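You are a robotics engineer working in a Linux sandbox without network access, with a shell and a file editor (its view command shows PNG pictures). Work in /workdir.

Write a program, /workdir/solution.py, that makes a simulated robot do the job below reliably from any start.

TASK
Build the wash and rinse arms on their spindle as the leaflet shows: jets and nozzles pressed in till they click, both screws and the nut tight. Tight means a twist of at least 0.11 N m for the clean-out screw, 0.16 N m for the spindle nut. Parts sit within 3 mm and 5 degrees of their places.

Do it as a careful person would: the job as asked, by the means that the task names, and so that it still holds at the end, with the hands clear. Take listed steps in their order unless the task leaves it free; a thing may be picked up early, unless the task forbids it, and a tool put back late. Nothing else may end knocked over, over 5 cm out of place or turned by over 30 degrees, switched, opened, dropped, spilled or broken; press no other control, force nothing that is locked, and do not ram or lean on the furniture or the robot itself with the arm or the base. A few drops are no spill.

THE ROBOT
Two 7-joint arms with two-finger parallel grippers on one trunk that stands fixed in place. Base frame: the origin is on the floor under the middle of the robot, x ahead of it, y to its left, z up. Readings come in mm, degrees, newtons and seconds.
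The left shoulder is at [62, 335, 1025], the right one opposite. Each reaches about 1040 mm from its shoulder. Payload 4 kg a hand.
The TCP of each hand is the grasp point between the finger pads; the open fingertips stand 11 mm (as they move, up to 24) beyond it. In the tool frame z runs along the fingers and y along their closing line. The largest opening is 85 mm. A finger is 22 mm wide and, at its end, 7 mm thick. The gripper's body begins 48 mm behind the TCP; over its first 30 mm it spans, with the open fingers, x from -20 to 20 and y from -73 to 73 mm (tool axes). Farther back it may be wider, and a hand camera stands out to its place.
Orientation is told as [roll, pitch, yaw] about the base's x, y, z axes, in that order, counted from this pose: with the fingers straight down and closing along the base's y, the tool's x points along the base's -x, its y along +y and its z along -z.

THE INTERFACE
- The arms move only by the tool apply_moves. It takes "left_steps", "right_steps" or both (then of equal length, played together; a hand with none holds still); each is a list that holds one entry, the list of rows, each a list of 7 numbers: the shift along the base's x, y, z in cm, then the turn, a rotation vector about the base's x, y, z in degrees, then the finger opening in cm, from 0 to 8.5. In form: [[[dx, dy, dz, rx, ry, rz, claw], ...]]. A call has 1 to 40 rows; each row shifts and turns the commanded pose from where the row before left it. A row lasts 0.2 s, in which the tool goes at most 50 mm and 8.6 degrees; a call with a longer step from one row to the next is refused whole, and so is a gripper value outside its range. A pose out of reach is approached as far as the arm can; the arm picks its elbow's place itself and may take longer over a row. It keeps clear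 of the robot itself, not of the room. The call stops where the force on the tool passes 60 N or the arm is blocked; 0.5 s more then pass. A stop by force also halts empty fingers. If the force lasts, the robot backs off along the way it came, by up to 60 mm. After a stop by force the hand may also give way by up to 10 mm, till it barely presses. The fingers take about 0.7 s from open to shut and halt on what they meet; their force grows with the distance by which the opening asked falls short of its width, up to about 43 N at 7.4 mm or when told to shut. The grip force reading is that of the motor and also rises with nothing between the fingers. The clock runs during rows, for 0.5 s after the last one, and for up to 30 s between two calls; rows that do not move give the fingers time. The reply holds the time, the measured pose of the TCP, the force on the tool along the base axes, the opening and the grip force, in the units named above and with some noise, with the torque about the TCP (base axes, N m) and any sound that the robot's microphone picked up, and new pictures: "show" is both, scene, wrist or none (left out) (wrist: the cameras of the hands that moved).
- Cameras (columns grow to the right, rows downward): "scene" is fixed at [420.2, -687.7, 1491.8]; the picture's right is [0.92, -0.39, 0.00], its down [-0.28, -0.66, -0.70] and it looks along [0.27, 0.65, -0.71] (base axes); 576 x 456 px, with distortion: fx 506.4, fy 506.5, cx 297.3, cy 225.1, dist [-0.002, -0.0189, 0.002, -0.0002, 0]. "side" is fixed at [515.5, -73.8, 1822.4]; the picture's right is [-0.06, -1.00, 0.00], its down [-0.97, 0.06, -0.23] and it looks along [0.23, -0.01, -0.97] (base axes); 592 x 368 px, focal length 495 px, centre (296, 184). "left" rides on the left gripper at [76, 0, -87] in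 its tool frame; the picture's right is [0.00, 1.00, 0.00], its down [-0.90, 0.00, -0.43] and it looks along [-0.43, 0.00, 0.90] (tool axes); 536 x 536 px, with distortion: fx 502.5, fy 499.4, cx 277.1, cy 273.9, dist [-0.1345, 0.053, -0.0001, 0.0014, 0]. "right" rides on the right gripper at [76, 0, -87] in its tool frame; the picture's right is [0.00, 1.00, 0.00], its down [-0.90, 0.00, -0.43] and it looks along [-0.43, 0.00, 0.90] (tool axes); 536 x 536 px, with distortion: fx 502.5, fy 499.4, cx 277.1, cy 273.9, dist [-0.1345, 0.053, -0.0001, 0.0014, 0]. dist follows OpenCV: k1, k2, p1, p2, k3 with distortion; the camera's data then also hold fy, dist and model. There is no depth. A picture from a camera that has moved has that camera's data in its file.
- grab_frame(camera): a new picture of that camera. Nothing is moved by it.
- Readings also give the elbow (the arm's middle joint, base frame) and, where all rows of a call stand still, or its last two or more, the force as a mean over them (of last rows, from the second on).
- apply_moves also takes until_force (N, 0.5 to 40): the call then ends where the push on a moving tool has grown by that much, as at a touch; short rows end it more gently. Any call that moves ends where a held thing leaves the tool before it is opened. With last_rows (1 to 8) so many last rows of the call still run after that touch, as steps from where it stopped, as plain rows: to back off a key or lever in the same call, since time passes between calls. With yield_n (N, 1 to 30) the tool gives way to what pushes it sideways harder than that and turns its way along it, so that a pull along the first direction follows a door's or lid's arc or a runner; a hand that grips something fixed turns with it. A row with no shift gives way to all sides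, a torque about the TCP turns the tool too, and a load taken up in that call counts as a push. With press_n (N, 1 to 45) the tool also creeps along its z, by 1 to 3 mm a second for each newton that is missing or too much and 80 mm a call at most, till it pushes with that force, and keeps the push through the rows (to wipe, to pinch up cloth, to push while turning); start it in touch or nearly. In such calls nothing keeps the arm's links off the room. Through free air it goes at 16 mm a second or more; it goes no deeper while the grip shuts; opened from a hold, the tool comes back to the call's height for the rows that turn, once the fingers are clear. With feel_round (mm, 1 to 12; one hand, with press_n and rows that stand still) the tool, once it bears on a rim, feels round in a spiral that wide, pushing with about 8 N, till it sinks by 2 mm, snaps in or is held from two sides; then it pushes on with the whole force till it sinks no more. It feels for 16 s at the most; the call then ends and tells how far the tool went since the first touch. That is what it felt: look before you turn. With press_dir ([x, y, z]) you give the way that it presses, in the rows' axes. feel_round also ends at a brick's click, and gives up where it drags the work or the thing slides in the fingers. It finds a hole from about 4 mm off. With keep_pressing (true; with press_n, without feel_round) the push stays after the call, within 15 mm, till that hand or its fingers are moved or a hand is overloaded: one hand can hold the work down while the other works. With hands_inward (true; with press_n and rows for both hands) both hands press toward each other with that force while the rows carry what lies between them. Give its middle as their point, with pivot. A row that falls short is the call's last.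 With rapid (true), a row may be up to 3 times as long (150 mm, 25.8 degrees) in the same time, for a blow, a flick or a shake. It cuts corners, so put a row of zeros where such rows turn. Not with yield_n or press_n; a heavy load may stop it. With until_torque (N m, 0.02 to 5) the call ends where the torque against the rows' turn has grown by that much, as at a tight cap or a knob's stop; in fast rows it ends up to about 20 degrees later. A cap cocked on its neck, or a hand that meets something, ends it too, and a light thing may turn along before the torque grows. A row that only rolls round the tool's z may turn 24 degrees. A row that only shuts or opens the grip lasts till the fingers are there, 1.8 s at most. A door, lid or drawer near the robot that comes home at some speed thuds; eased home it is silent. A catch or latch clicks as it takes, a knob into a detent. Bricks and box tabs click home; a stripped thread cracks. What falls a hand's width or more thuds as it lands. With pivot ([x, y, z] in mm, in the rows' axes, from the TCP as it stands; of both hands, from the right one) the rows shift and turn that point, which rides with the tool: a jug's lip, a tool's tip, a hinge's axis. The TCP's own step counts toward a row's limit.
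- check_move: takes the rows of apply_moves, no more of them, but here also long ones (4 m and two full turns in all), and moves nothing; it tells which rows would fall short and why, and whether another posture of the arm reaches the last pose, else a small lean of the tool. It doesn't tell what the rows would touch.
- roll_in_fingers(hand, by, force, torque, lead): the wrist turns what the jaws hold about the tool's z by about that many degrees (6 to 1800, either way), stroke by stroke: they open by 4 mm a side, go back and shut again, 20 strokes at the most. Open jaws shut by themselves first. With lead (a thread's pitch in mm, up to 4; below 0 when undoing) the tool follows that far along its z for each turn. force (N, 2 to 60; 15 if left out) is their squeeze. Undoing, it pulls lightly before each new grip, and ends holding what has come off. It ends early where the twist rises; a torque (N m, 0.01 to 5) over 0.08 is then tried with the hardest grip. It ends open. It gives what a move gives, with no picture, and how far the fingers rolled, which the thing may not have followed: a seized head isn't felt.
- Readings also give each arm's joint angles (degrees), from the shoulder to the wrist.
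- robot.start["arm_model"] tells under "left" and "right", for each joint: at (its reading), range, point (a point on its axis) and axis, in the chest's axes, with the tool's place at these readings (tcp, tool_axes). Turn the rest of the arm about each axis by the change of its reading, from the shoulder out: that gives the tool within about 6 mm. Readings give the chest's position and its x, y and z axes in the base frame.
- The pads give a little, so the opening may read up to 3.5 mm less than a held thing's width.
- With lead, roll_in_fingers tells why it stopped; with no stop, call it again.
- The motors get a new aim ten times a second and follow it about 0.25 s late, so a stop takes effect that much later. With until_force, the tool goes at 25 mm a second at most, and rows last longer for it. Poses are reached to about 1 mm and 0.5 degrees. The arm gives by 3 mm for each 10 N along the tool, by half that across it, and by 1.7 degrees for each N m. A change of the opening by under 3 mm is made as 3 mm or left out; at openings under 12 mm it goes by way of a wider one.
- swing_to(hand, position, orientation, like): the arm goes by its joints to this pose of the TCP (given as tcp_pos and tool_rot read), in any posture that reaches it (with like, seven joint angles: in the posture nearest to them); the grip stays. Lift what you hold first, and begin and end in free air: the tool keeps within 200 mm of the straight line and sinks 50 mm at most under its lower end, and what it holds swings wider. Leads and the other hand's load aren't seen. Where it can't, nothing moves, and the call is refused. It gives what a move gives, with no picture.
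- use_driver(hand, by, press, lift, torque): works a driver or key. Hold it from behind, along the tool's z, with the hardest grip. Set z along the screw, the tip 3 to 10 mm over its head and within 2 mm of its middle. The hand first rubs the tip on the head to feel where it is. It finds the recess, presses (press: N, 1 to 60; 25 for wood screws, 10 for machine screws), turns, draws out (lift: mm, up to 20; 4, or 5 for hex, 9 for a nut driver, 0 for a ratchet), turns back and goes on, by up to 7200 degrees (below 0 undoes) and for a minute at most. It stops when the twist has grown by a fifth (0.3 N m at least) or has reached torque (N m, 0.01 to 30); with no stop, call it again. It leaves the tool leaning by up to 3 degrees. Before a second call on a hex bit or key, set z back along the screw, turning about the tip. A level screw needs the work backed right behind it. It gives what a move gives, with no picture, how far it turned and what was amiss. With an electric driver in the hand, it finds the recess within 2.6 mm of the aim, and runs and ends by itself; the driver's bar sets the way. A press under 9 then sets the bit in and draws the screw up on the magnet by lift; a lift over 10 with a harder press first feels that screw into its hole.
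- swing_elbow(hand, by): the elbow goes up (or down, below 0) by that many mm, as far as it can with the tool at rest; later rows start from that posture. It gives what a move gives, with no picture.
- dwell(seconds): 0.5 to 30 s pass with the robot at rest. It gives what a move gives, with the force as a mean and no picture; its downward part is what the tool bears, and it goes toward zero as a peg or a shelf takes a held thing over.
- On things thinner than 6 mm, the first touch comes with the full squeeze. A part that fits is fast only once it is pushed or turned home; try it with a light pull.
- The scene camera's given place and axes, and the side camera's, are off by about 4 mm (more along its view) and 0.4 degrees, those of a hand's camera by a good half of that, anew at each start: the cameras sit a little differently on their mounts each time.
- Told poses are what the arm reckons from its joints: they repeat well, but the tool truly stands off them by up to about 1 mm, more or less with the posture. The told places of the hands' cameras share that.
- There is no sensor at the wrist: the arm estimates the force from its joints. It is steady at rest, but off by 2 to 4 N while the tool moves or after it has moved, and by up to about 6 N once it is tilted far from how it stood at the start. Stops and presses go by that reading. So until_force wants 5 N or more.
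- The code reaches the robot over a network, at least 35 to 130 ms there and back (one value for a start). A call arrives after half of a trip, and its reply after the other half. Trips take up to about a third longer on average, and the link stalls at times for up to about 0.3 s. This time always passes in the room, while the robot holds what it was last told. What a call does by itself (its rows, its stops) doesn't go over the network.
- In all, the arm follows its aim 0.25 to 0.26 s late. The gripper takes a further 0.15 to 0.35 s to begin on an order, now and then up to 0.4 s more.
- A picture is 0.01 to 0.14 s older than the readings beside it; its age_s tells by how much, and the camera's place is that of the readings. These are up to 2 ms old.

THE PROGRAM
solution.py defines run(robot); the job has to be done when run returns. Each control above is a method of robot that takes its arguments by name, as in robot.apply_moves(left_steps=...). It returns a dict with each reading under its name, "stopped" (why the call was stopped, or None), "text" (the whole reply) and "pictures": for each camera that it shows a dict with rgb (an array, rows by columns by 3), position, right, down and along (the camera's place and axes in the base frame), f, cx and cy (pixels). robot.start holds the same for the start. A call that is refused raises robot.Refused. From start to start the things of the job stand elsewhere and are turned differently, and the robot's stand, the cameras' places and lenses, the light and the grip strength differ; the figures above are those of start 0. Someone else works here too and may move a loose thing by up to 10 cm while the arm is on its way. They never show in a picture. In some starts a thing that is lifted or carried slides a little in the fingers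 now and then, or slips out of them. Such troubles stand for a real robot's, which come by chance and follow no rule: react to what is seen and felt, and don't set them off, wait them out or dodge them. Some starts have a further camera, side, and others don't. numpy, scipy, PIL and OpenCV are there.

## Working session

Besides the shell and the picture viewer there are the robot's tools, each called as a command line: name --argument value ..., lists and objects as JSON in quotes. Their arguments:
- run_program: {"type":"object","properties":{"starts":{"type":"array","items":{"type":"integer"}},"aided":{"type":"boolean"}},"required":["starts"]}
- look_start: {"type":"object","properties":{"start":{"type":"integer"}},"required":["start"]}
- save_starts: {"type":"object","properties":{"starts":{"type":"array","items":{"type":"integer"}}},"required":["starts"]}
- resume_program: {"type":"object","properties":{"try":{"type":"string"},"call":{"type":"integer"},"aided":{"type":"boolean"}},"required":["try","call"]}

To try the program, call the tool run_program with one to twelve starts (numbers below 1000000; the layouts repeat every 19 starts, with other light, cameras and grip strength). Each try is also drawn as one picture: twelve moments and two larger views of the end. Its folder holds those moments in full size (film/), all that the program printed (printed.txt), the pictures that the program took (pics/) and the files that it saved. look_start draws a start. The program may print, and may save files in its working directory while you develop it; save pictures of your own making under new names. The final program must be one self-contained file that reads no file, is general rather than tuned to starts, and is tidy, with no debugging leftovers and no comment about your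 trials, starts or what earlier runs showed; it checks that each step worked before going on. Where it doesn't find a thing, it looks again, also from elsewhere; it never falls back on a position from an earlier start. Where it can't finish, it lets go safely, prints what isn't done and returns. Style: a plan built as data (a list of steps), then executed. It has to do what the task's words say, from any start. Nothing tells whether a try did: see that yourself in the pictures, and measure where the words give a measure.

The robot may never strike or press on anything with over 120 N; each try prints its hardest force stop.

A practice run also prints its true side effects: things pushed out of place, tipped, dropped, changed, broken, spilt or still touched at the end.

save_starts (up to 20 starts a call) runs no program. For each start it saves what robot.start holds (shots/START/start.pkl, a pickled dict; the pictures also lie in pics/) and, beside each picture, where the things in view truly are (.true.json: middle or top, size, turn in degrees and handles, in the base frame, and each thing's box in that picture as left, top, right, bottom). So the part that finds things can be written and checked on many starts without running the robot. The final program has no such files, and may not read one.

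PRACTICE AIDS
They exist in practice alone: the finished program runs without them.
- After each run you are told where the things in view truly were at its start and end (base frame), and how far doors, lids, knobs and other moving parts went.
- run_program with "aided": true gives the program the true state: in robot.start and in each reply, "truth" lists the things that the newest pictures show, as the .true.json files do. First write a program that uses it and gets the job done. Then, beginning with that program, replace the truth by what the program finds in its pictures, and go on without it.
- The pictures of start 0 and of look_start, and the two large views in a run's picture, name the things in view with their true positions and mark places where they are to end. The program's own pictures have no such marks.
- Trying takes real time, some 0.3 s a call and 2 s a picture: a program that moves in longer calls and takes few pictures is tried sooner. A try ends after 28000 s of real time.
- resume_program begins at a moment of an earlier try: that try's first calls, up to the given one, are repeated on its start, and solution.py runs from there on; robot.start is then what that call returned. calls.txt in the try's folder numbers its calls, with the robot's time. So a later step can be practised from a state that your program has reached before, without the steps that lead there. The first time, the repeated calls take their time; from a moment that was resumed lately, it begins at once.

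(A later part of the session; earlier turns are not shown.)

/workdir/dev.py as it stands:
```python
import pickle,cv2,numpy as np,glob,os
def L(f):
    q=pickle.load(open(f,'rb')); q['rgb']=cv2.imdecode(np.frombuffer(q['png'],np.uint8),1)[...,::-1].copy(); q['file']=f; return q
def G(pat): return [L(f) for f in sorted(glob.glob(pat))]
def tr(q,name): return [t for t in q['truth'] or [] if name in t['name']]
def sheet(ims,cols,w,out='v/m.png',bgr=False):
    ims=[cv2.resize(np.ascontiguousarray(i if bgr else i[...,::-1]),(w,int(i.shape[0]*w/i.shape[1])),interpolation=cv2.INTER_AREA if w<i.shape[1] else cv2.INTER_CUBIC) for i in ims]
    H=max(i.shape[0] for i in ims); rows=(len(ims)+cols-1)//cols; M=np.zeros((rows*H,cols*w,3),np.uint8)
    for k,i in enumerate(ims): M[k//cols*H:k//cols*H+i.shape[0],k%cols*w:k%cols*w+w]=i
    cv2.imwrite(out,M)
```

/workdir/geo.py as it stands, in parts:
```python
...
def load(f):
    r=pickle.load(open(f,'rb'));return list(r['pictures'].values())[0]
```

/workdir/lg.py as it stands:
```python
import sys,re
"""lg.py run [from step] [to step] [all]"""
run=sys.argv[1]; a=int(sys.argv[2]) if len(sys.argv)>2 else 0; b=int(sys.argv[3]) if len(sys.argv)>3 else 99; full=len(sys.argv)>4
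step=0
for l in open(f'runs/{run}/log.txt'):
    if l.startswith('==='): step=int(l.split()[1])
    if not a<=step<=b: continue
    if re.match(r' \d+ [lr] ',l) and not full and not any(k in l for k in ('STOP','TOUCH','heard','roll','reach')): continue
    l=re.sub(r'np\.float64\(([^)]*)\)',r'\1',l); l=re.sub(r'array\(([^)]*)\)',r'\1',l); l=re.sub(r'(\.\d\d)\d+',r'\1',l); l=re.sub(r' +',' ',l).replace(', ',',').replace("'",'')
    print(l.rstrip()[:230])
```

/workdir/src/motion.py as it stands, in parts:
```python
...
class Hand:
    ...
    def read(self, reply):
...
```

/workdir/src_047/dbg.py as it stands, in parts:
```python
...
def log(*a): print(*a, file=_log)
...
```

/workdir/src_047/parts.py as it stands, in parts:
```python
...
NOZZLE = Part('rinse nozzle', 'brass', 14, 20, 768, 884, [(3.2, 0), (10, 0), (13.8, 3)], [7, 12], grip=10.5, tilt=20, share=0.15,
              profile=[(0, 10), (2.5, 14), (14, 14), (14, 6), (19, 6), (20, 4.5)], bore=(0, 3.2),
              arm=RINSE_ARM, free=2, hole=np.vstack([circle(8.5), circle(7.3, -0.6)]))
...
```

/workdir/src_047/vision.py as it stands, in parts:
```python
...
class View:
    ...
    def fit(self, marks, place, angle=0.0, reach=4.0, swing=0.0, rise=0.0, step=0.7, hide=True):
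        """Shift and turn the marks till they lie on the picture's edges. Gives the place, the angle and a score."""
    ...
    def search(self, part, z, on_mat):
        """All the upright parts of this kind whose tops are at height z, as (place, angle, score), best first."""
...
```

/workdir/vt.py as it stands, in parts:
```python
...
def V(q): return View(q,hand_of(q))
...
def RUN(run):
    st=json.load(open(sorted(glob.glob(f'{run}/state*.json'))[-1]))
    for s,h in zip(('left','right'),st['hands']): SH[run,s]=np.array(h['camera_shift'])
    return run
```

```bash
cd /workdir; grep -H TROUBLE runs/048*/log.txt | cut -c6-200; for r in runs/048*; do echo -n "$(grep '^nut entered' $r/log.txt | cut -d' ' -f3)/$(grep '^stroke' $r/log.txt | awk '{s+=$2} END{printf "%d", s}') "; done; echo; grep -h ^SCREW runs/04[568]*/log.txt | awk '{print $2}' | sort -n | sed -n '1p;$p' | tr '\n' ' '; echo; grep -l "stand is not where" runs/*/log.txt | tr '\n' ' '; echo; python - <<'E'
import glob,re,numpy as np
for f in sorted(glob.glob('runs/*/log.txt')):
    P=[np.array(eval(m)) for m in re.findall(r'TRUE spindle stand (\[.*?\])',open(f).read())]
    if P and np.linalg.norm(P[0]-P[-1])>10: print(f,P[0],P[-1])
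E
```

```text
048_start332/log.txt:TROUBLE the wash arm has slipped out of the fingers
048_start336/log.txt:TROUBLE the bearing bush has slipped out of the fingers
048_start336/log.txt:TROUBLE the wash jet has slipped out of the fingers
048_start336/log.txt:TROUBLE the wash jet does not go between the fingers
048_start337/log.txt:TROUBLE the wash arm has slipped out of the fingers
048_start337/log.txt:TROUBLE the wash jet has slipped out of the fingers
048_start337/log.txt:TROUBLE the wash jet does not sit in the fingers
048_start338/log.txt:TROUBLE the bearing bush has slipped out of the fingers
048_start340/log.txt:TROUBLE the wash jet has slipped out of the fingers
048_start342/log.txt:TROUBLE the thrust washer has slipped out of the fingers
8.9/2258 8.7/2151 8.8/2187 7.4/2246 9.0/2169 9.1/2228 7.9/2326 9.7/2193 9.0/2209 9.1/2209 9.0/2197 10.6/2196 
1040.0 1087.0 
runs/018_start1/log.txt runs/018_start10/log.txt runs/018_start3/log.txt runs/030_start300/log.txt 
```

run_program --starts '[1,3,10]' --aided true

```text
start 1: the program ran to its end; ended at 1417 s after 902 calls; force stops 0; side effects: none; picture: runs/049_start1/film.png
truly, at the start (base frame, mm): spindle stand middle [752.0, -86.0, 820.0], turned -55.0 degrees; thrust washer middle [613.0, 324.0, 752.0], turned -81.0 degrees; bearing bush middle [622.0, 267.0, 765.0], turned -81.0 degrees; wash arm middle [783.0, 237.0, 764.0], turned -81.0 degrees; arm spacer middle [631.0, 213.0, 759.0], turned -81.0 degrees; rinse arm middle [710.0, 226.0, 760.0], turned -81.0 degrees; top washer middle [639.0, 160.0, 752.0], turned -81.0 degrees; clean-out screw middle [790.0, -420.0, 765.0], turned -90.0 degrees; clean-out screw middle [725.0, -420.0, 765.0], turned -90.0 degrees;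 wash jet middle [790.0, -265.0, 759.0], turned -90.0 degrees; wash jet middle [790.0, -315.0, 759.0], turned -90.0 degrees; wash jet middle [790.0, -365.0, 759.0], turned -90.0 degrees; wash jet middle [725.0, -265.0, 759.0], turned -90.0 degrees; wash jet middle [725.0, -315.0, 759.0], turned -90.0 degrees; wash jet middle [725.0, -365.0, 759.0], turned -90.0 degrees; rinse nozzle middle [660.0, -265.0, 758.0], turned -90.0 degrees
truly, at the end (base frame, mm): spindle stand middle [753.0, -85.0, 820.0], turned -55.0 degrees; thrust washer middle [752.0, -85.0, 790.0], turned -66.0 degrees; bearing bush middle [752.0, -85.0, 812.0], turned -42.0 degrees; wash arm middle [752.0, -86.0, 811.0], turned -156.0 degrees; arm spacer middle [752.0, -85.0, 840.0], turned -104.0 degrees; rinse arm middle [752.0, -85.0, 863.0], turned 123.0 degrees; top washer middle [639.0, 160.0, 752.0], turned -81.0 degrees; clean-out screw middle [637.0, -137.0, 827.0], turned -68.0 degrees; clean-out screw middle [868.0, -35.0, 827.0], turned 113.0 degrees; wash jet middle [712.0, -103.0, 824.0], turned -69.0 degrees; wash jet middle [818.0, -56.0, 824.0], turned 109.0 degrees; wash jet middle [844.0, -45.0, 824.0], turned 115.0 degrees; wash jet middle [793.0, -68.0, 824.0], turned 110.0 degrees; wash jet middle [687.0, -115.0, 824.0], turned -68.0 degrees; wash jet middle [661.0, -126.0, 824.0], turned -67.0 degrees; rinse nozzle middle [691.0, 9.0, 874.0], turned 120.0 degrees
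Stopped at 26, because the rinse nozzle does not click.
Stopped, because the rinse nozzle does not click. Not done:

start 3: the program ran to its end; ended at 1434 s after 807 calls; force stops 0; side effects: none; picture: runs/049_start3/film.png
truly, at the start (base frame, mm): spindle stand middle [729.0, -85.0, 820.0], turned -83.0 degrees; thrust washer middle [658.0, 345.0, 752.0], turned -90.0 degrees; bearing bush middle [657.0, 287.0, 765.0], turned -90.0 degrees; wash arm middle [811.0, 232.0, 764.0], turned -90.0 degrees; arm spacer middle [657.0, 233.0, 759.0], turned -90.0 degrees; rinse arm middle [737.0, 233.0, 760.0], turned -90.0 degrees; top washer middle [657.0, 179.0, 752.0], turned -90.0 degrees; clean-out screw middle [790.0, -420.0, 765.0], turned -90.0 degrees; clean-out screw middle [725.0, -420.0, 765.0], turned -90.0 degrees; wash jet middle [790.0, -265.0, 759.0], turned -90.0 degrees; wash jet middle [790.0, -315.0, 759.0], turned -90.0 degrees; wash jet middle [790.0, -365.0, 759.0], turned -90.0 degrees; wash jet middle [725.0, -265.0, 759.0], turned -90.0 degrees; wash jet middle [725.0, -315.0, 759.0], turned -90.0 degrees; wash jet middle [725.0, -365.0, 759.0], turned -90.0 degrees; rinse nozzle middle [660.0, -265.0, 758.0], turned -90.0 degrees
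truly, at the end (base frame, mm): spindle stand middle [729.0, -85.0, 820.0], turned -83.0 degrees; thrust washer middle [729.0, -84.0, 790.0], turned -76.0 degrees; bearing bush middle [729.0, -85.0, 812.0], turned -61.0 degrees; wash arm middle [729.0, -85.0, 811.0], turned -83.0 degrees; arm spacer middle [729.0, -85.0, 840.0], turned -120.0 degrees; rinse arm middle [729.0, -85.0, 863.0], turned -83.0 degrees; top washer middle [729.0, -85.0, 879.0], turned -49.0 degrees; clean-out screw middle [744.0, -210.0, 827.0], turned 5.0 degrees; clean-out screw middle [714.0, 40.0, 827.0], turned -176.0 degrees; wash jet middle [717.0, 14.0, 824.0], turned -175.0 degrees; wash jet middle [720.0, -14.0, 824.0], turned -175.0 degrees; wash jet middle [735.0, -129.0, 824.0], turned 4.0 degrees; wash jet middle [724.0, -41.0, 824.0], turned -176.0 degrees; wash jet middle [738.0, -156.0, 824.0], turned 6.0 degrees; wash jet middle [741.0, -184.0, 824.0], turned 7.0 degrees; rinse nozzle middle [742.0, -196.0, 874.0], turned -97.0 degrees
The arms are built.

start 10: the program ran to its end; ended at 1482 s after 813 calls; force stops 0; side effects: none; picture: runs/049_start10/film.png
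truly, at the start (base frame, mm): spindle stand middle [717.0, -100.0, 820.0], turned -79.0 degrees; thrust washer middle [713.0, 376.0, 752.0], turned -113.0 degrees; bearing bush middle [690.0, 322.0, 765.0], turned -113.0 degrees; wash arm middle [810.0, 212.0, 764.0], turned -113.0 degrees; arm spacer middle [669.0, 273.0, 759.0], turned -113.0 degrees; rinse arm middle [742.0, 241.0, 760.0], turned -113.0 degrees; top washer middle [647.0, 223.0, 752.0], turned -113.0 degrees; clean-out screw middle [790.0, -420.0, 765.0], turned -90.0 degrees; clean-out screw middle [725.0, -420.0, 765.0], turned -90.0 degrees; wash jet middle [790.0, -265.0, 759.0], turned -90.0 degrees; wash jet middle [790.0, -315.0, 759.0], turned -90.0 degrees; wash jet middle [790.0, -365.0, 759.0], turned -90.0 degrees; wash jet middle [725.0, -265.0, 759.0], turned -90.0 degrees; wash jet middle [725.0, -315.0, 759.0], turned -90.0 degrees; wash jet middle [725.0, -365.0, 759.0], turned -90.0 degrees; rinse nozzle middle [660.0, -265.0, 758.0], turned -90.0 degrees
truly, at the end (base frame, mm): spindle stand middle [717.0, -100.0, 820.0], turned -79.0 degrees; thrust washer middle [717.0, -100.0, 790.0], turned -102.0 degrees; bearing bush middle [718.0, -100.0, 812.0], turned -102.0 degrees; wash arm middle [718.0, -100.0, 811.0], turned 101.0 degrees; arm spacer middle [717.0, -101.0, 840.0], turned -147.0 degrees; rinse arm middle [718.0, -100.0, 863.0], turned 102.0 degrees; top washer middle [718.0, -100.0, 879.0], turned -67.0 degrees; clean-out screw middle [743.0, -224.0, 827.0], turned 9.0 degrees; clean-out screw middle [693.0, 23.0, 827.0], turned -170.0 degrees; wash jet middle [698.0, -2.0, 824.0], turned -168.0 degrees; wash jet middle [704.0, -30.0, 824.0], turned -171.0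 degrees; wash jet middle [727.0, -143.0, 824.0], turned 9.0 degrees; wash jet middle [709.0, -57.0, 824.0], turned -171.0 degrees; wash jet middle [733.0, -171.0, 824.0], turned 11.0 degrees; wash jet middle [738.0, -198.0, 824.0], turned 11.0 degrees; rinse nozzle middle [706.0, -43.0, 875.0], turned 92.0 degrees
The arms are built.
```

```bash
cd /workdir && grep -H TROUBLE runs/049*/log.txt | cut -c6-120; python lg.py 049_start1 26 26 | cut -c1-190 | head -50; ls runs/049_start1/*.pkl | tail -42 | head -14 | xargs -n1 basename | tr '\n' ' '; cat vt.py | head -40
```

```text
049_start1/log.txt:TROUBLE the rinse nozzle has slipped out of the fingers
049_start1/log.txt:TROUBLE the hand finds no way to set the rinse nozzle down
049_start1/log.txt:TROUBLE the rinse nozzle has slipped out of the fingers
049_start1/log.txt:TROUBLE the rinse nozzle does not click
049_start1/log.txt:TROUBLE the rinse nozzle does not click
049_start1/log.txt:TROUBLE the rinse nozzle does not click
=== 26 press a rinse nozzle into the rinse arm till it clicks call 614 t=1031.3
find rinse nozzle [([660.1,-317.3],0,0.37)]
near [ 659.45 -316.16 768. ] 0.0 0.47 1.0
 TRUE rinse nozzle [699.0,12.0,878.0] 116.0 3 [867.0,888.0]
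slid [ 0.6 -0.1 1.9] 0.0
held rinse nozzle shift [-0.4 -0.18 0. ] 0.46 [ 659.1 -316.8 813.8]
 TRUE rinse nozzle [699.0,12.0,878.0] 116.0 3 [867.0,888.0]
 627 r 8 [758.3,-198.5,937.6] [0.0,19.9,-169.1] F[2.1,2.5,0.6] Tz-0.21 w0.0 t1046.6/1724 heard: thud,thud STOP e held thing left the tool; the commanded pose is
TROUBLE the rinse nozzle has slipped out of the fingers
locate rinse nozzle [ 766. -312. 753.] [ 763.2 -312.5 754.4] [0.98 0.21 0.05] 0.44
 TRUE rinse nozzle [699.0,12.0,874.0] 116.0 1 [864.0,884.0]
ways 459 [ 580. -345. 740.] [(4.7,14,12,-40,50,0),(4.7,14,12,-30,60,0),(4.7,14,12,-35,55,0),(4.9,14,12,60,-30,0),(5.3,14,12,55,-35,0)]
CHECK [24.6,37.5,46.2,88.5,112.3,-40.3,63.8] every row is in reach
hold [ 2.5 -0. 22.7]
 TRUE rinse nozzle [699.0,12.0,874.0] 116.0 1 [864.0,884.0]
REFUSED it found no way there; nothing moved
REFUSED it found no way there; nothing moved
REFUSED it found no way there; nothing moved
REFUSED it found no way there; nothing moved
REFUSED it found no way there; nothing moved
REFUSED it found no way there; nothing moved
REFUSED it found no way there; nothing moved
TROUBLE the hand finds no way to set the rinse nozzle down
 658 r 6 [751.1,-315.4,814.7] [-0.1,-40.0,12.1] F[1.1,3.0,0.0] Tz-0.24 w0.0 t1094.4/1781 heard: thud STOP e held thing left the tool; the commanded pose is
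TROUBLE the rinse nozzle has slipped out of the fingers
locate rinse nozzle [ 626. -318. 753.] [ 627.8 -316.9 754.2] [0.88 0.47 0.01] 0.43
 TRUE rinse nozzle [699.0,12.0,874.0] 116.0 1 [864.0,884.0]
ways 744 [ 580. -345. 740.] [(4.7,14,28,-40,50,0),(4.7,14,28,-30,60,0),(4.7,14,28,-35,55,0),(4.9,14,28,60,-30,0),(5.3,14,28,55,-35,0)]
CHECK [17.3,22.7,40.5,109.2,-69.7,44.6,-85.3] every row is in reach
hold [ 2.5 0. 22.7]
 TRUE rinse nozzle [699.0,12.0,874.0] 116.0 1 [864.0,884.0]
REFUSED it found no way there; nothing moved
CHECK [73.8,30.2,74.0,125.5,27.2,5.5,-69.2] every row is in reach
 688 r 11 {until_force: 5} [562.8,-335.6,765.2] [0.0,50.1,149.9] F[3.1,2.7,1.9] Tz-0.43 w13.9 t1149.0/1826 TOUCH
 689 r 4 {until_force: 5} [562.8,-335.6,765.2] [0.0,50.1,149.9] F[2.2,2.5,1.9] Tz-0.36 w13.9 t1150.2/1827 TOUCH
set down -30 50.0 0 5.38
locate rinse nozzle [ 577. -347. 753.] [ 578.2 -347.3 750.3] [-0.18 -0.05 -0.98] 0.48
 TRUE rinse nozzle [699.0,12.0,874.0] 116.0 1 [864.0,884.0]
bar [751.5 -86.6 875. ] 118.5 0.33
bar [751.2 -86.4 875. ] 118.5 0.34
near [ 578.62 -346.35 760. ] 0.0 0.51 1.0
 TRUE rinse nozzle [698.0,12.0,874.0] 117.0 1 [864.0,884.0]
slid [ 0.6 -0. 1.8] 0.01
held rinse nozzle shift [ 0.16 -0.1 0. ] 0.52 [ 578.1 -345.9 805.1]
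 TRUE rinse nozzle [698.0,12.0,874.0] 116.0 1 [864.0,884.0]
slid [0.8 0.1 2.2] -0.0
held rinse nozzle shift [-0.09 -0.14 0. ] 0.5 [ 764.4 -192.8 921.7]
 TRUE rinse nozzle [698.0,12.0,874.0] 116.0 1 [864.0,884.0]
hole [752.5 -87.5 875. ] 119.0 0.35 [ 807.13 -185.2 872. ] [0.3 0.2 0. ] 0.3
 TRUE rinse arm [752.0,-86.0,863.0] 119.0 0 [851.0,876.0]
p596_r_held.pkl p602_r_stands.pkl p614_r_done.pkl p617_r_survey.pkl p620_r_near.pkl p626_r_held.pkl p636_r_hunt.pkl p639_r_examine.pkl p642_r_examine.pkl p645_r_examine.pkl p648_r_around.pkl p656_r_regrip.pkl p663_r_hunt.pkl p666_r_examine.pkl from dev import *
import types
src=''.join(open(f'src/{n}.py').read() for n in ('motion','vision','parts'))
exec(src)
SH={}
def hand_of(q):
    s=q['cam']; st=q['state']; h=types.SimpleNamespace()
    h.pos=np.array(st[s+'_tcp_pos'],float); h.rot=Rotation.from_euler('xyz',st[s+'_tool_rot'],degrees=True).as_matrix()@np.diag([-1.,1,-1]); h.width=st[s+'_grip_width']
    h.part=None; h.camera_shift=SH.get((os.path.dirname(q['file']),s),np.zeros(3)); return h
def V(q): return View(q,hand_of(q))
def draw(v,pts,c=None,half=None,zoom=6,col=(0,255,0)):
    u,r=v.project(pts)
    if c is None: cu,cr=(u.min()+u.max())/2,(r.min()+r.max())/2
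    else: cu,cr=[float(a) for a in v.project(np.array(c,float))]
    if half is None: half=max(u.max()-u.min(),r.max()-r.min())/2+8
    z=400/(2*half); M=np.array([[z,0,200-z*cu],[0,z,200-z*cr]])
    im=cv2.warpAffine(v.rgb,M,(400,400),flags=cv2.INTER_CUBIC).clip(0,255).astype(np.uint8)
    for a,b in zip(u,r): cv2.circle(im,(int(round(200+z*(a-cu))),int(round(200+z*(b-cr)))),1,col,-1)
    return im
RUNS=sorted(glob.glob('runs/01[34]_start*'),key=lambda s:int(s.split('start')[1]))
def Q(run,tag): return G(f'{run}/p*_{tag}.pkl')[0]
def calib(q):
    v=View(q,types.SimpleNamespace(**{**hand_of(q).__dict__,'camera_shift':np.zeros(3)}))
    p,a,s=v.fit(turned(pad_marks(85.2),v.rot),v.tcp,reach=8,rise=9,step=1.0,hide=False); return (v.tcp-p)@v.rot
if os.path.exists('v/sh.pkl'): SH.update(pickle.load(open('v/sh.pkl','rb')))
else:
    for run in RUNS:
        for s in ('left','right'): SH[run,s]=np.mean([calib(Q(run,s[0]+t)) for t in ('_survey','_survey2')],0)
    pickle.dump(SH,open('v/sh.pkl','wb'))
import json
def RUN(run):
    st=json.load(open(sorted(glob.glob(f'{run}/state*.json'))[-1]))
    for s,h in zip(('left','right'),st['hands']): SH[run,s]=np.array(h['camera_shift'])
    return run
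```

```bash
cd /workdir && python lg.py 049_start1 26 26 | grep -v "TRUE rinse nozzle \[69" | cut -c1-190 | sed -n 38,62p; python lg.py 049_start1 26 26 all | sed -n '/^ 64[89] /,/^TROUBLE the rinse nozzle has/p' | grep -E "^ [0-9]" | cut -c1-130; python - <<'E'
from vt import *
import glob
fs=sorted(glob.glob('runs/049_start1/p[67]*_r_*.pkl'))
fs=[f for f in fs if any(t in f for t in ('entered','pressed','stands','done')) and int(f.split('/p')[1][:3])>690][:6]
print([f.split('/')[-1] for f in fs])
ims=[]
for f in fs:
    q=pickle.load(open(f,'rb')); im=cv2.imdecode(np.frombuffer(q['png'],np.uint8),1); ims.append(cv2.resize(im[130:530,70:470],(400,400)))
cv2.imwrite('v/m.png',np.vstack([np.hstack(ims[:3]),np.hstack(ims[3:6])]))
E
```

```text
held rinse nozzle shift [-0.09 -0.14 0. ] 0.5 [ 764.4 -192.8 921.7]
hole [752.5 -87.5 875. ] 119.0 0.35 [ 807.13 -185.2 872. ] [0.3 0.2 0. ] 0.3
 TRUE rinse arm [752.0,-86.0,863.0] 119.0 0 [851.0,876.0]
miss [-0.44 -0.04 23. ]
entered 1.8 [ 0.3 0.5 18.1] [0.1 3.5 4.9]
 TRUE rinse arm [753.0,-86.0,863.0] 119.0 1 [850.0,876.0]
 735 r 3 {press_n: 9,press_dir: [0,0,-1],feel_round: 2} [807.4,-184.3,901.0] [0.0,20.7,-167.5] F[-0.2,3.1,1.7] Tz-0.09 w13.9 t1217.7/1950 the right tool went since the first touch: [-0.6,-0.
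felt -3.5 [-0.3 0.5 12.8] [-0.2 3.1 1.7]
pressed False [-0.2 3.1 1.7] [-0.7 1.4 0.8]
 TRUE rinse arm [753.0,-86.0,863.0] 119.0 2 [847.0,880.0]
slid [1.6 0.2 4.6] -0.01
held rinse nozzle shift [-0.13 -0.14 0. ] 0.46 [ 806.8 -184.8 884.9]
stands [-0.7 1.1 2. ] 0.63 [ 806.9 -184.9 886. ]
 754 r 25 {press_n: 45,press_dir: [-0.1,0.0,-1.0]} [807.9,-183.3,910.1] [0.2,17.3,-167.3] F[-2.1,1.6,3.2] Tz-0.01 w0.0 t1239.3/2022 STOP hand): the arm was blocked; the commanded pose is
pressed False [-2.1 1.6 3.2] [0.2 1.4 0.4]
stands [-0.2 1.3 2. ] 0.53 [ 806.6 -183.7 886. ]
 770 r 25 {press_n: 45,press_dir: [-0.2,0.0,-1.0]} [804.9,-182.8,909.2] [0.4,18.0,-167.3] F[-1.2,1.2,3.9] Tz-0.1 w0.0 t1259.4/2089 STOP hand): the arm was blocked; the commanded pose is
pressed False [-1.2 1.2 3.9] [0.1 1.1 0.2]
stands [0.1 1. 2. ] 0.5 [ 806.7 -182.7 886. ]
 787 r 25 {press_n: 45,press_dir: [-0.2,0.1,-1.0]} [809.9,-181.7,910.2] [0.7,17.7,-167.3] F[-2.6,2.5,4.5] Tz-0.19 w0.0 t1280.3/2167 STOP hand): the arm was blocked; the commanded pose is
pressed False [-2.6 2.5 4.5] [ 0.7 0.1 -0.1]
 TRUE rinse arm [753.0,-85.0,863.0] 121.0 2 [846.0,880.0]
CLICKED False
TROUBLE the rinse nozzle does not click
stands [0.7 0. 2. ] 0.52 [ 807.4 -182.7 886. ]
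 649 r swin {position: [750.8,-315.2,990.0],orientation: [-0.0,-40.0,12.1]} [750.8,-315.2,989.8] [0.0,-40.0,11.9] F[4.3,2.7,-0.2] 
 651 r 5 [750.5,-316.1,834.3] [0.0,-40.0,12.0] F[0.4,2.2,1.4] Tz-0.44 w21.6 t1083.5/1769
 652 r 3 [750.9,-315.0,804.2] [0.0,-39.9,12.0] F[1.5,1.1,3.3] Tz0.06 w21.6 t1084.6/1769
 653 r 8 {until_force: 9} [751.3,-314.9,775.0] [-0.1,-40.0,12.0] F[1.8,4.2,4.7] Tz-0.33 w21.6 t1086.8/1771
 654 r 1 [751.2,-314.8,775.1] [-0.1,-40.2,12.2] F[1.2,4.2,3.0] Tz-0.37 w13.9 t1088.4/1772
 655 r 6 [750.3,-314.9,818.7] [-0.1,-40.1,12.0] F[1.3,2.8,1.8] Tz-0.32 w13.9 t1090.1/1774
 657 r 6 [750.6,-315.3,990.0] [-0.1,-40.1,12.1] F[3.2,3.9,1.5] Tz-0.36 w13.9 t1092.2/1777
 658 r 6 [751.1,-315.4,814.7] [-0.1,-40.0,12.1] F[1.1,3.0,0.0] Tz-0.24 w0.0 t1094.4/1781 heard: thud STOP e held thing left the to
['p734_r_entered.pkl', 'p737_r_pressed.pkl', 'p744_r_stands.pkl', 'p760_r_stands.pkl', 'p776_r_stands.pkl', 'p790_r_done.pkl']
```

View /workdir/v/m.png

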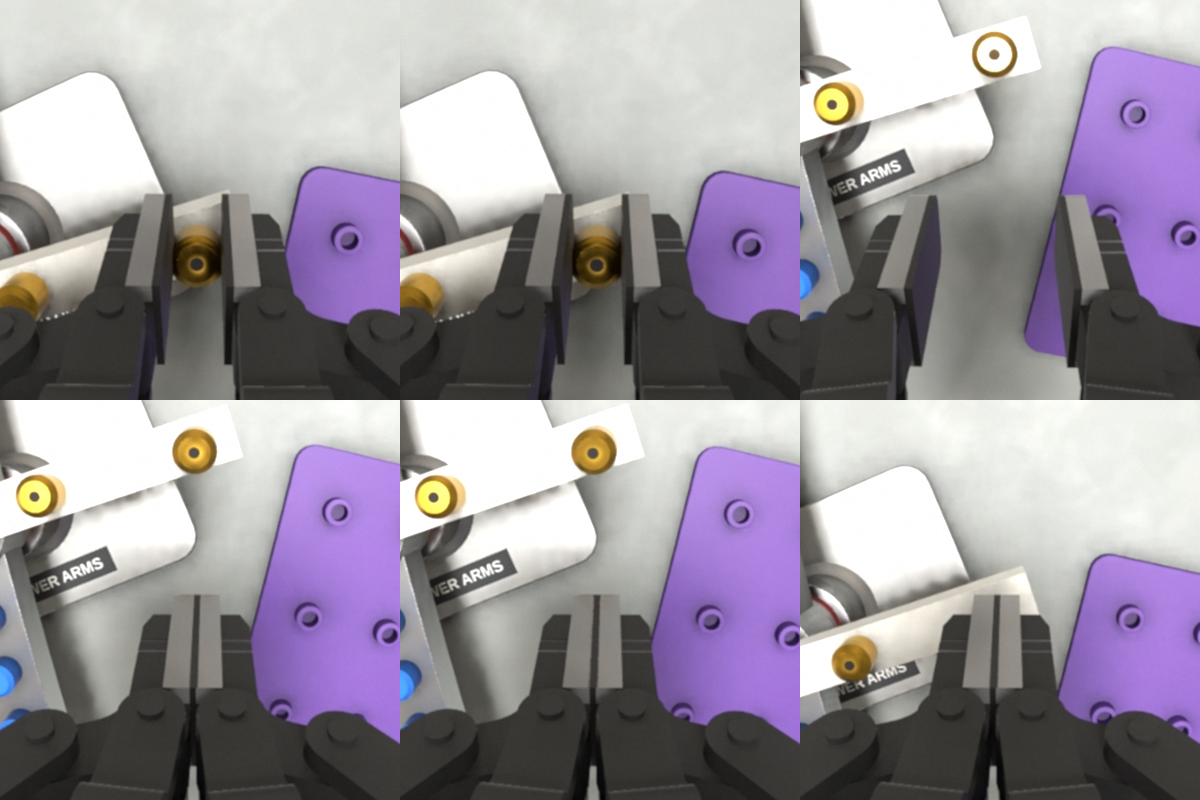

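```bash
cd /workdir && grep -nE "^ (73[0-9]|74[0-9]|75[0-6]) " runs/049_start1/log.txt | cut -d: -f2- | cut -c1-330; python - <<'E'
import pickle
q=pickle.load(open('runs/049_start1/p737_r_pressed.pkl','rb'))
print([ (t['name'],t['centre'],t['foot_top_z'],t['tilt']) for t in q['truth'] if 'nozzle' in t['name']])
E
grep -n "" runs/049_start1/calls.txt | sed -n 733,738p | cut -c1-400
```

```text
 730 r 1  [808.3, -184.8, 911.3] [0.2, 20.0, -168.6] F[2.0, 2.8, 0.5] Tz-0.02 w13.9 t1202.7/1903  
 731 r 1  [807.4, -184.8, 911.2] [0.2, 20.0, -168.6] F[1.4, 1.6, 1.5] Tz-0.01 w13.9 t1203.5/1905  
 732 r 5  [808.1, -184.3, 906.4] [0.1, 20.2, -168.5] F[0.1, 3.4, 4.8] Tz0.01 w13.9 t1205.1/1910  
 733 r 1  [808.1, -184.3, 906.3] [0.1, 20.2, -168.5] F[0.1, 3.5, 4.9] Tz0.01 w13.9 t1205.8/1912  
 735 r 3 {'press_n': 9, 'press_dir': [0, 0, -1], 'feel_round': 2} [807.4, -184.3, 901.0] [0.0, 20.7, -167.5] F[-0.2, 3.1, 1.7] Tz-0.09 w13.9 t1217.7/1950 the right tool went since the first touch: [-0.6, -0.1, -5.4] STOP  or is held from two sides; the commanded pose is 
 736 r 1  [807.4, -184.3, 901.1] [0.0, 20.7, -167.5] F[-0.1, 3.0, 1.4] Tz-0.07 w13.9 t1218.5/1951  
 738 r 1  [807.4, -184.3, 901.1] [0.0, 20.7, -167.5] F[-0.1, 2.9, 1.5] Tz-0.08 w13.9 t1219.3/1954  
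 740 r 1  [807.4, -184.3, 901.0] [0.0, 20.7, -167.5] F[0.3, 2.9, 0.8] Tz-0.07 w30.5 t1220.7/1958  
 741 r 3  [807.1, -184.3, 931.6] [0.0, 20.6, -167.6] F[0.5, 1.9, -1.3] Tz-0.09 w30.5 t1221.9/1961  
 742 r 3  [758.3, -196.8, 936.1] [-0.1, 15.2, -167.5] F[1.7, 0.7, 0.5] Tz0.03 w30.5 t1223.0/1964  
 743 r 1  [758.1, -196.9, 935.8] [-0.1, 15.1, -167.5] F[0.8, 0.9, 0.4] Tz0.01 w30.5 t1223.8/1966  
 745 r 5  [809.1, -184.2, 923.1] [-0.1, 15.0, -167.6] F[2.8, 1.9, 0.4] Tz-0.01 w0.0 t1225.5/1971  
 746 r 9  [809.3, -184.8, 913.2] [0.0, 15.3, -167.5] F[2.3, 2.0, 6.6] Tz0.06 w0.0 t1227.8/1979  
 747 r 1  [809.3, -184.7, 913.2] [0.0, 15.3, -167.5] F[2.5, 2.1, 6.6] Tz0.08 w0.0 t1228.6/1981  
 748 r 1  [809.5, -184.6, 913.0] [0.1, 15.5, -167.5] F[2.3, 1.1, 10.0] Tz0.09 w0.0 t1229.4/1984  
 749 r 1  [808.6, -184.6, 912.4] [0.1, 15.8, -167.5] F[2.1, 1.6, 12.2] Tz0.03 w0.0 t1230.1/1986  
 750 r 1  [809.0, -184.1, 912.1] [0.2, 15.9, -167.5] F[0.6, 0.6, 16.6] Tz0.02 w0.0 t1230.9/1989  
 751 r 1  [807.1, -184.6, 910.7] [0.1, 15.9, -167.5] F[-1.2, 0.1, 18.7] Tz0.0 w0.0 t1231.7/1992  
 752 r 1  [807.6, -184.2, 910.5] [0.1, 15.9, -167.4] F[-3.4, 0.0, 22.6] Tz0.04 w0.0 t1232.4/1995  
 753 r 1  [808.0, -184.2, 910.1] [0.1, 16.2, -167.4] F[-4.1, 0.4, 26.4] Tz0.02 w0.0 t1233.2/1998  
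 754 r 25 {'press_n': 45, 'press_dir': [-0.1, 0.0, -1.0]} [807.9, -183.3, 910.1] [0.2, 17.3, -167.3] F[-2.1, 1.6, 3.2] Tz-0.01 w0.0 t1239.3/2022  STOP hand): the arm was blocked; the commanded pose is 
 755 r 1  [809.7, -183.8, 910.8] [0.1, 17.4, -167.3] F[-2.8, 3.5, 5.4] Tz-0.04 w0.0 t1240.0/2024  
 756 r 3  [810.4, -185.3, 938.8] [0.2, 17.5, -167.3] F[1.6, 3.2, 1.0] Tz-0.18 w0.0 t1241.2/2029  
[('rinse nozzle', [698.0, 12.0, 879.0], [868.0, 889.0], 3)]
733:733 1205.8 s apply_moves
734:734 1205.9 s grab_frame
735:735 1217.7 s apply_moves
736:736 1218.5 s apply_moves
737:737 1218.6 s grab_frame
738:738 1219.3 s apply_moves
```

```bash
cd /workdir && python lg.py 049_start1 22 25 | grep -E "^===|^entered|^felt|^pressed|^stands|press_n: 45" | cut -c1-150; python - <<'E'
import pickle,glob
for f in sorted(glob.glob('runs/049_start1/p[789]*.pkl')):
    q=pickle.load(open(f,'rb'))
    n=[(t['centre'],t['foot_top_z'],t['tilt']) for t in q['truth'] or [] if 'nozzle' in t['name'] and t['centre'][1]<-150]
    if n: print(f[-18:],n)
E
ls runs/049_start1 | grep -v "^p[0-9]" | tr '\n' ' '; ls runs/049_start1/film; grep -h "press_n': 45" runs/04[5689]*/log.txt | awk '{print ($0~/snap/)?"snap":"-", ($0~/blocked/)?"blocked":"-"}' | sort | uniq -c;  grep -h "feel_round': 2" runs/04[25689]*/log.txt | awk '{print ($0~/snap/)?"snap":"-", ($0~/two sides/)?"two":($0~/STOP/)?"otherstop":"-"}' | sort | uniq -c
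```

```text
=== 22 press a rinse nozzle into the rinse arm till it clicks call 445 t=781.2
entered 1.2 [-0.1 0.7 18.3] [0. 1.3 5.1]
felt -2.0 [ 0.3 0.9 15.1] [-2.8 1.4 9.1]
pressed False [ 1.7 3.8 29. ] [-0.2 1.4 -3.8]
stands [0.5 2. 2. ] 0.65 [ 780.9 -136.3 886. ]
pressed True [-0.2 -3.2 20.6] [-1.6 -0.3 0.1]
=== 23 press a rinse nozzle into the rinse arm till it clicks call 511 t=871.9
entered 0.7 [ 0. 1. 17.] [-1.3 2. 4.5]
felt -5.2 [ 0.2 1.1 11.1] [-0.6 2.8 8.6]
pressed True [ 0.8 5.6 12.5] [-0.5 1.9 -3.5]
=== 24 let go of the rinse arm call 540 t=916.7
=== 25 press a rinse nozzle into the rinse arm till it clicks call 544 t=924.8
entered 1.4 [-0.1 -0.1 18.5] [-1. 2.4 5.3]
felt -0.5 [ 0.1 0.2 16.6] [-0.1 -0.1 8.8]
pressed False [ 3.5 4. 29. ] [ 0.3 0.8 -3.3]
stands [0.4 2. 2. ] 0.62 [ 781.2 -136.1 886. ]
 611 r 25 {press_n: 45,press_dir: [-0.2,0.1,-1.0]} [782.0,-137.4,909.7] [0.6,17.1,-165.0] F[-1.3,3.3,3.4] Tz0.09 w0.0 t1029.4/1669 heard: snap STOP ha
pressed True [-1.3 3.3 3.4] [-0.1 -1.8 -0. ]
calls.txt film film.png log.txt pics printed.txt solution.py state00.json state01.json state02.json state03.json state04.json state05.json state06.json state07.json state08.json state09.json state10.json state11.json state12.json state13.json state14.json state15.json state16.json state17.json state18.json state19.json state20.json state21.json state22.json state23.json state24.json state25.json state26.json 00_0s.png
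01_46s.png
02_68s.png
03_109s.png
04_158s.png
05_274s.png
06_463s.png
07_579s.png
08_801s.png
09_1128s.png
10_1250s.png
11_1417s.png
     10 - blocked
      3 snap -
     19 snap blocked
    168 - -
     19 - two
      2 snap -
      6 snap two
```

```bash
cd /workdir && python - <<'E'
from vt import *
import glob
def load(f):
    q=pickle.load(open(f,'rb')); q['file']=f; q['rgb']=cv2.imdecode(np.frombuffer(q['png'],np.uint8),1)[...,::-1]; return q
run=RUN('runs/049_start1')
for f in sorted(glob.glob(run+'/p*_stands.pkl'))[:7]:
    q=load(f); v=V(q)
    if v.eye[2]<900: continue
    best=[]
    for z in np.arange(874,894,1.0):
        p,_,s=v.fit(NOZZLE.rims,[v.eye[0],v.eye[1],z],reach=4,step=0.4); best.append((round(s,3),z))
    print(f[-18:],v.eye.round(1),max(best))
im=cv2.imread(run+'/film/11_1417s.png'); print(im.shape)
a=load(sorted(glob.glob(run+'/p*_done.pkl'))[-1])
cv2.imwrite('v/m.png',cv2.resize(im,None,fx=2,fy=2,interpolation=cv2.INTER_CUBIC))
E
python - <<'E'
import glob,re
for f in sorted(glob.glob('/workdir/runs/04[25689]*/log.txt')):
    L=open(f).read().split('\n')
    for i,l in enumerate(L):
        if "feel_round': 2" in l and 'two sides' in l and 'snap' not in l:
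            out=[]
            for m in L[i+1:]:
                if m.startswith(('felt','pressed')): out.append(re.sub(r'\s+',' ',m.split(']')[0])[:38])
                if m.startswith('CLICKED'): break
            print(f[14:26],re.search(r'touch: (\[.*?\])',l)[1],out[:4])
E
```

```text
/p351_r_stands.pkl [ 662.7 -130.3  983.7] (0.276, np.float64(874.0))
/p502_r_stands.pkl [ 780.4 -141.4 1038.1] (0.647, np.float64(893.0))
/p602_r_stands.pkl [ 781.  -140.7 1038. ] (0.659, np.float64(892.0))
/p744_r_stands.pkl [ 808.  -189.3 1038.3] (0.641, np.float64(889.0))
/p760_r_stands.pkl [ 807.7 -188.2 1038.7] (0.541, np.float64(884.0))
/p776_r_stands.pkl [ 807.3 -187.4 1036.5] (0.501, np.float64(885.0))
/p793_r_stands.pkl [ 808.  -185.8 1036.8] (0.528, np.float64(884.0))
(400, 640, 3)
045_start312 [-1.1, -1.3, -5.1] ['felt 0.9 [-2.1 -1.2 8.2', 'pressed False [-0.2 -1.4 3. ', 'pressed True [-3.7 -1.3 21.8']
045_start312 [-1.6, -1.6, -5.3] ['felt -0.8 [-2.5 -1.1 4.7', 'pressed False [ 0. -1.2 6. ', 'pressed True [-1.9 -2.8 17.9']
045_start312 [-2.3, -0.7, -5.1] ['felt 0.8 [-2.3 -1.2 6.3', 'pressed False [ 0.4 -0.4 4. ', 'pressed True [-3.4 0. 15. ']
045_start313 [-1.7, -0.2, -4.7] ['felt -0.7 [-2.3 0.4 4.8', 'pressed False [0.3 0.8 1.8', 'pressed True [-5.7 -1.2 21.7']
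045_start317 [-2.3, -1.1, -5.2] ['felt 0.6 [-3. -0.3 6.1', 'pressed False [ 0. -2.1 4. ', 'pressed True [-4.6 -2.1 21. ']
045_start317 [-1.5, -0.4, -4.9] ['felt 1.0 [-1.7 0.4 8.3', 'pressed False [-1.1 -1. 4. ', 'pressed True [-4.3 -2.8 19.9']
045_start317 [-2.1, -1.0, -5.1] ['felt 1.1 [-2.2 -0.5 6.6', 'pressed False [ 0.1 -2.2 4. ', 'pressed True [-3. -2.3 22. ']
046_start323 [-1.4, -1.2, -5.2] ['felt -1.5 [-2.1 -1.2 4. ', 'pressed False [-1.8 1.2 3. ', 'pressed True [-3.8 -0.5 15.9']
046_start326 [-1.0, -0.5, -4.3] ['felt 1.3 [-1.9 -0.5 8.6', 'pressed False [-1.2 0.6 2.5', 'pressed True [-3.2 0.8 24.3']
046_start331 [-1.9, -0.6, -4.8] ['felt -0.6 [-2.4 -0.3 4.9', 'pressed False [1.2 1.2 1.6', 'pressed True [-2.7 -0.2 21.1']
048_start332 [-0.9, -1.1, -4.6] ['felt 1.4 [-1.4 -0.7 8.7', 'pressed False [-1.5 0.2 2.3', 'pressed True [-12.5 -3.7 48.3']
048_start332 [-1.5, -1.0, -5.2] ['felt -0.5 [-1.1 -1.2 5. ', 'pressed False [-0.1 1.3 3.7', 'pressed True [-3. -1.5 19.2']
048_start336 [-0.4, 0.0, -5.6] ['felt -3.9 [ 0.3 0.2 13.2', 'pressed False [-2.5 -0.4 1.7', 'pressed True [-2.5 -0.9 23. ']
048_start338 [-1.2, -0.6, -4.9] ['felt -0.3 [-2. -0.9 5.2', 'pressed False [-1.7 -1.3 2.8', 'pressed True [-2.4 -0.9 14.2']
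048_start339 [-0.8, -1.8, -4.6] ['felt -0.7 [-1.8 -1.2 4.8', 'pressed False [ 1.3 -0.9 2.6', 'pressed True [ 0.5 -0.7 24.3']
048_start340 [-1.1, -0.8, -4.2] ['felt 1.2 [-0.9 -0.9 6.7', 'pressed False [1.3 0.6 4.3', 'pressed True [-6.3 -3.3 24.8']
048_start341 [-1.4, -1.3, -4.8] ['felt 0.2 [-2.3 -0.8 7.5', 'pressed False [3.3 1.1 3.1', 'pressed True [-3.4 -2.6 22.2']
048_start341 [-1.4, -1.0, -4.4] ['felt 0.9 [-1.7 -0.6 6.4', 'pressed False [1.7 2.1 3.5', 'pressed True [-1.7 -0.2 19.7']
049_start1/l [-0.6, -0.1, -5.4] ['felt -3.5 [-0.3 0.5 12.8', 'pressed False [-0.2 3.1 1.7', 'pressed False [-2.1 1.6 3.2', 'pressed False [-1.2 1.2 3.9']
```

View /workdir/v/m.png

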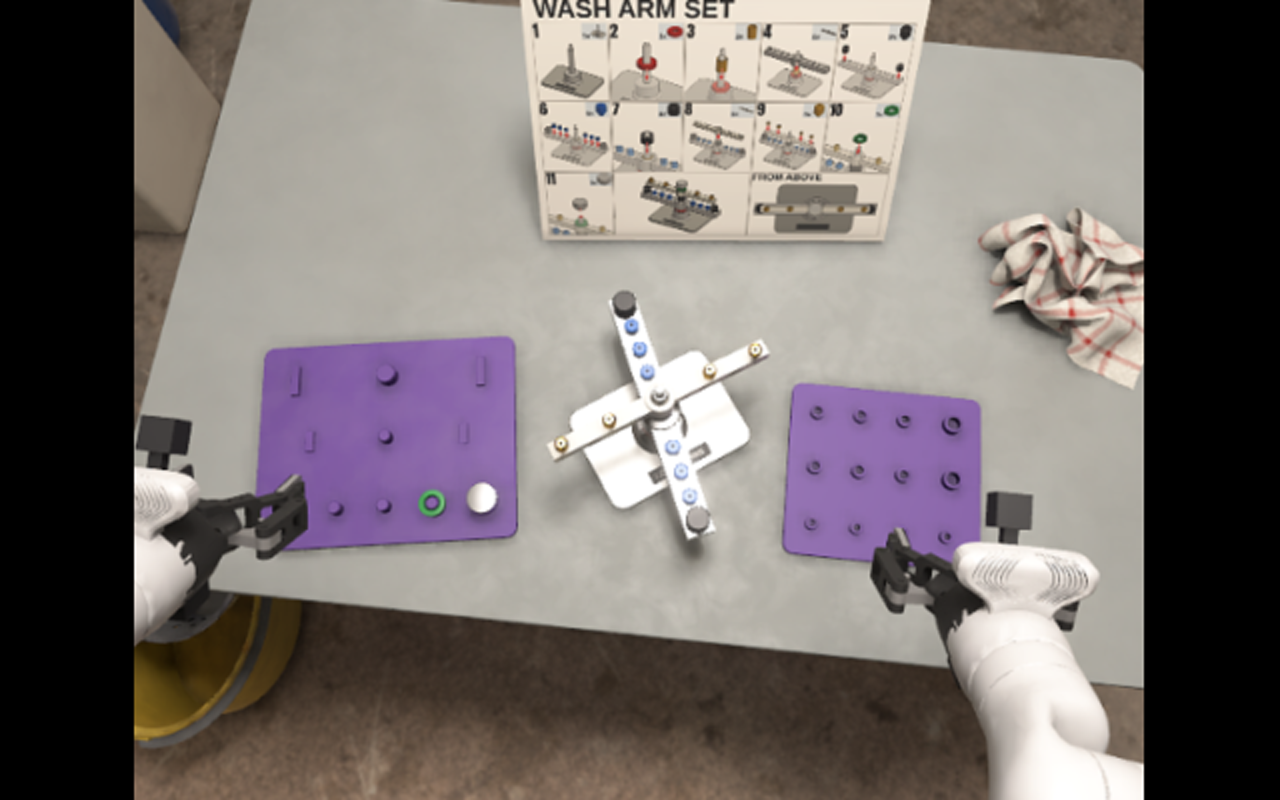

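```bash
cd /workdir && python - <<'E'
import glob,re
def trace(f,steps,maxn=2):
    step=0;on=False;out=[];n=0
    for l in open(f):
        if l.startswith('==='): step=int(l.split()[1])
        if step not in steps: continue
        if l.startswith('stands'): on=True;out=[]
        m=re.match(r' (\d+) r (\d+) (.*?)\[(\S+), (\S+), (\S+)\] \[\S+, (\S+), \S+\] F\[\S+, \S+, (\S+)\]',re.sub(r'\{.*?\}','P',l))
        if on and m and float(m[6])<922: out.append(f"{m[6]}/{float(m[8]):.0f}{'P' if 'P' in m[3] else ''}{'*' if 'snap' in l else ''}")
        if on and l.startswith('pressed'):
            print(f[5:18],step,'tilt',m0,' '.join(out)); on=False;n+=1
            if n>=maxn: return
        if m: m0=m[7]
trace('runs/049_start1/log.txt',(22,25)); trace('runs/049_start1/log.txt',(26,),4)
for f in sorted(glob.glob('runs/04[25689]*/log.txt')):
    if 'start1/' not in f: trace(f,(23,26))
E
```

```text
049_start1/lo 22 tilt 15.9 914.3/10 914.2/13 913.8/16 913.0/19 909.8/21*
049_start1/lo 25 tilt 17.1 915.1/10 914.9/12 914.7/16 913.8/18 913.3/21 912.8/25 912.5/29 909.7/3P*
049_start1/lo 26 tilt 17.3 913.2/7 913.2/7 913.0/10 912.4/12 912.1/17 910.7/19 910.5/23 910.1/26 910.1/3P
049_start1/lo 26 tilt 18.0 910.0/4 910.0/4 909.9/8 909.8/12 909.7/16 909.6/20 909.5/24 909.4/26 909.2/4P
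049_start1/lo 26 tilt 17.7 910.8/3 910.8/3 910.7/7 910.5/11 910.4/15 910.3/17 910.1/22 910.1/26 910.0/30 910.2/4P
049_start1/lo 26 tilt 18.5 910.3/4 910.3/4 910.2/8 910.2/9 910.0/13 909.9/16 909.8/20 909.7/25 909.6/29 910.0/3P
042_start305/ 26 tilt 16.4 913.6/6 912.4/8 911.2/11 909.6/14 909.3/18 909.0/21 908.7/25 905.9/26*
042_start308/ 23 tilt 11.2 911.2/7 909.8/9 908.4/12 908.1/15 908.1/20 907.9/24 905.1/23*
042_start308/ 26 tilt 12.3 910.3/3 909.1/5 908.9/9 908.7/14 908.4/17 907.6/21 907.0/25 906.8/30 904.9/3P*
042_start310/ 23 tilt 10.8 910.5/5 909.6/7 909.4/12 909.3/15 909.2/20 908.9/25 905.6/24*
042_start311/ 23 tilt 17.2 911.3/5 910.1/8 909.0/11 908.8/14 907.6/18 907.4/22 906.9/26 906.3/5P*
045_start316/ 23 tilt 11.9 911.3/5 911.3/5 910.5/9 909.2/10 908.9/15 908.2/18 907.7/23 907.6/26 905.2/4P*
045_start316/ 26 tilt 10.7 911.9/7 911.8/7 911.0/9 909.5/11 907.8/14 907.6/18 905.3/21*
045_start317/ 23 tilt 16.4 912.2/8 911.1/9 910.0/12 909.8/15 909.6/20 909.5/22 909.1/25 905.8/28*
045_start317/ 26 tilt 16.1 909.7/4 909.8/4 909.0/7 908.9/10 908.2/14 907.2/17 906.2/19*
045_start318/ 26 tilt 17.9 912.5/7 911.6/10 910.2/12 909.1/16 908.8/18 908.1/23 906.9/26 906.7/30 905.8/4P*
046_start321/ 23 tilt 16.5 911.8/6 911.7/6 911.0/8 910.0/11 909.9/15 909.7/19 909.1/22 908.4/25 906.0/27*
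046_start321/ 26 tilt 18.0 912.9/7 912.3/9 911.0/12 909.6/15 909.3/18 908.9/22 906.8/25 906.6/28 906.0/4P*
046_start324/ 23 tilt 18.0 910.7/6 910.6/6 910.2/9 910.0/12 909.8/16 909.7/19 909.4/23 908.8/26 908.4/30 906.1/3P*
046_start324/ 26 tilt 18.0 913.8/9 911.8/12 910.4/13 909.7/16 909.4/20 909.0/22 908.1/26 906.2/3P*
046_start327/ 26 tilt 11.2 912.6/8 911.2/10 910.2/13 908.7/15 908.6/18 908.4/22 905.3/24*
046_start329/ 23 tilt 10.9 909.5/3 909.6/3 909.1/7 909.0/11 908.9/15 908.8/20 908.0/24 905.2/24*
048_start332/ 23 tilt 21.4 911.8/4 911.8/4 910.5/6 910.1/9 910.0/13 909.7/16 909.4/20 906.7/22*
048_start333/ 26 tilt 11.2 912.6/7 912.3/7 911.2/9 910.1/12 909.3/17 908.8/20 907.9/22 906.6/25 905.6/28*
048_start337/ 26 tilt 17.8 913.4/8 912.4/10 910.7/12 909.7/15 909.5/19 909.4/22 908.5/25 908.7/29 905.9/6P*
048_start339/ 23 tilt 17.2 909.5/4 909.4/4 909.1/7 909.0/12 909.0/14 908.9/19 908.7/24 908.0/27 905.5/4P*
048_start340/ 26 tilt 17.8 913.9/9 912.3/12 909.8/13 909.5/16 908.6/19 908.0/24 907.8/27 906.8/7P*
048_start341/ 23 tilt 10.8 909.5/5 909.4/5 908.4/8 908.4/12 908.2/16 908.1/20 906.8/24 904.8/27*
048_start343/ 23 tilt 16.4 911.9/4 912.0/4 910.7/7 909.5/10 909.2/13 908.8/17 908.6/20 908.2/23 905.8/24 905.6/28*
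```

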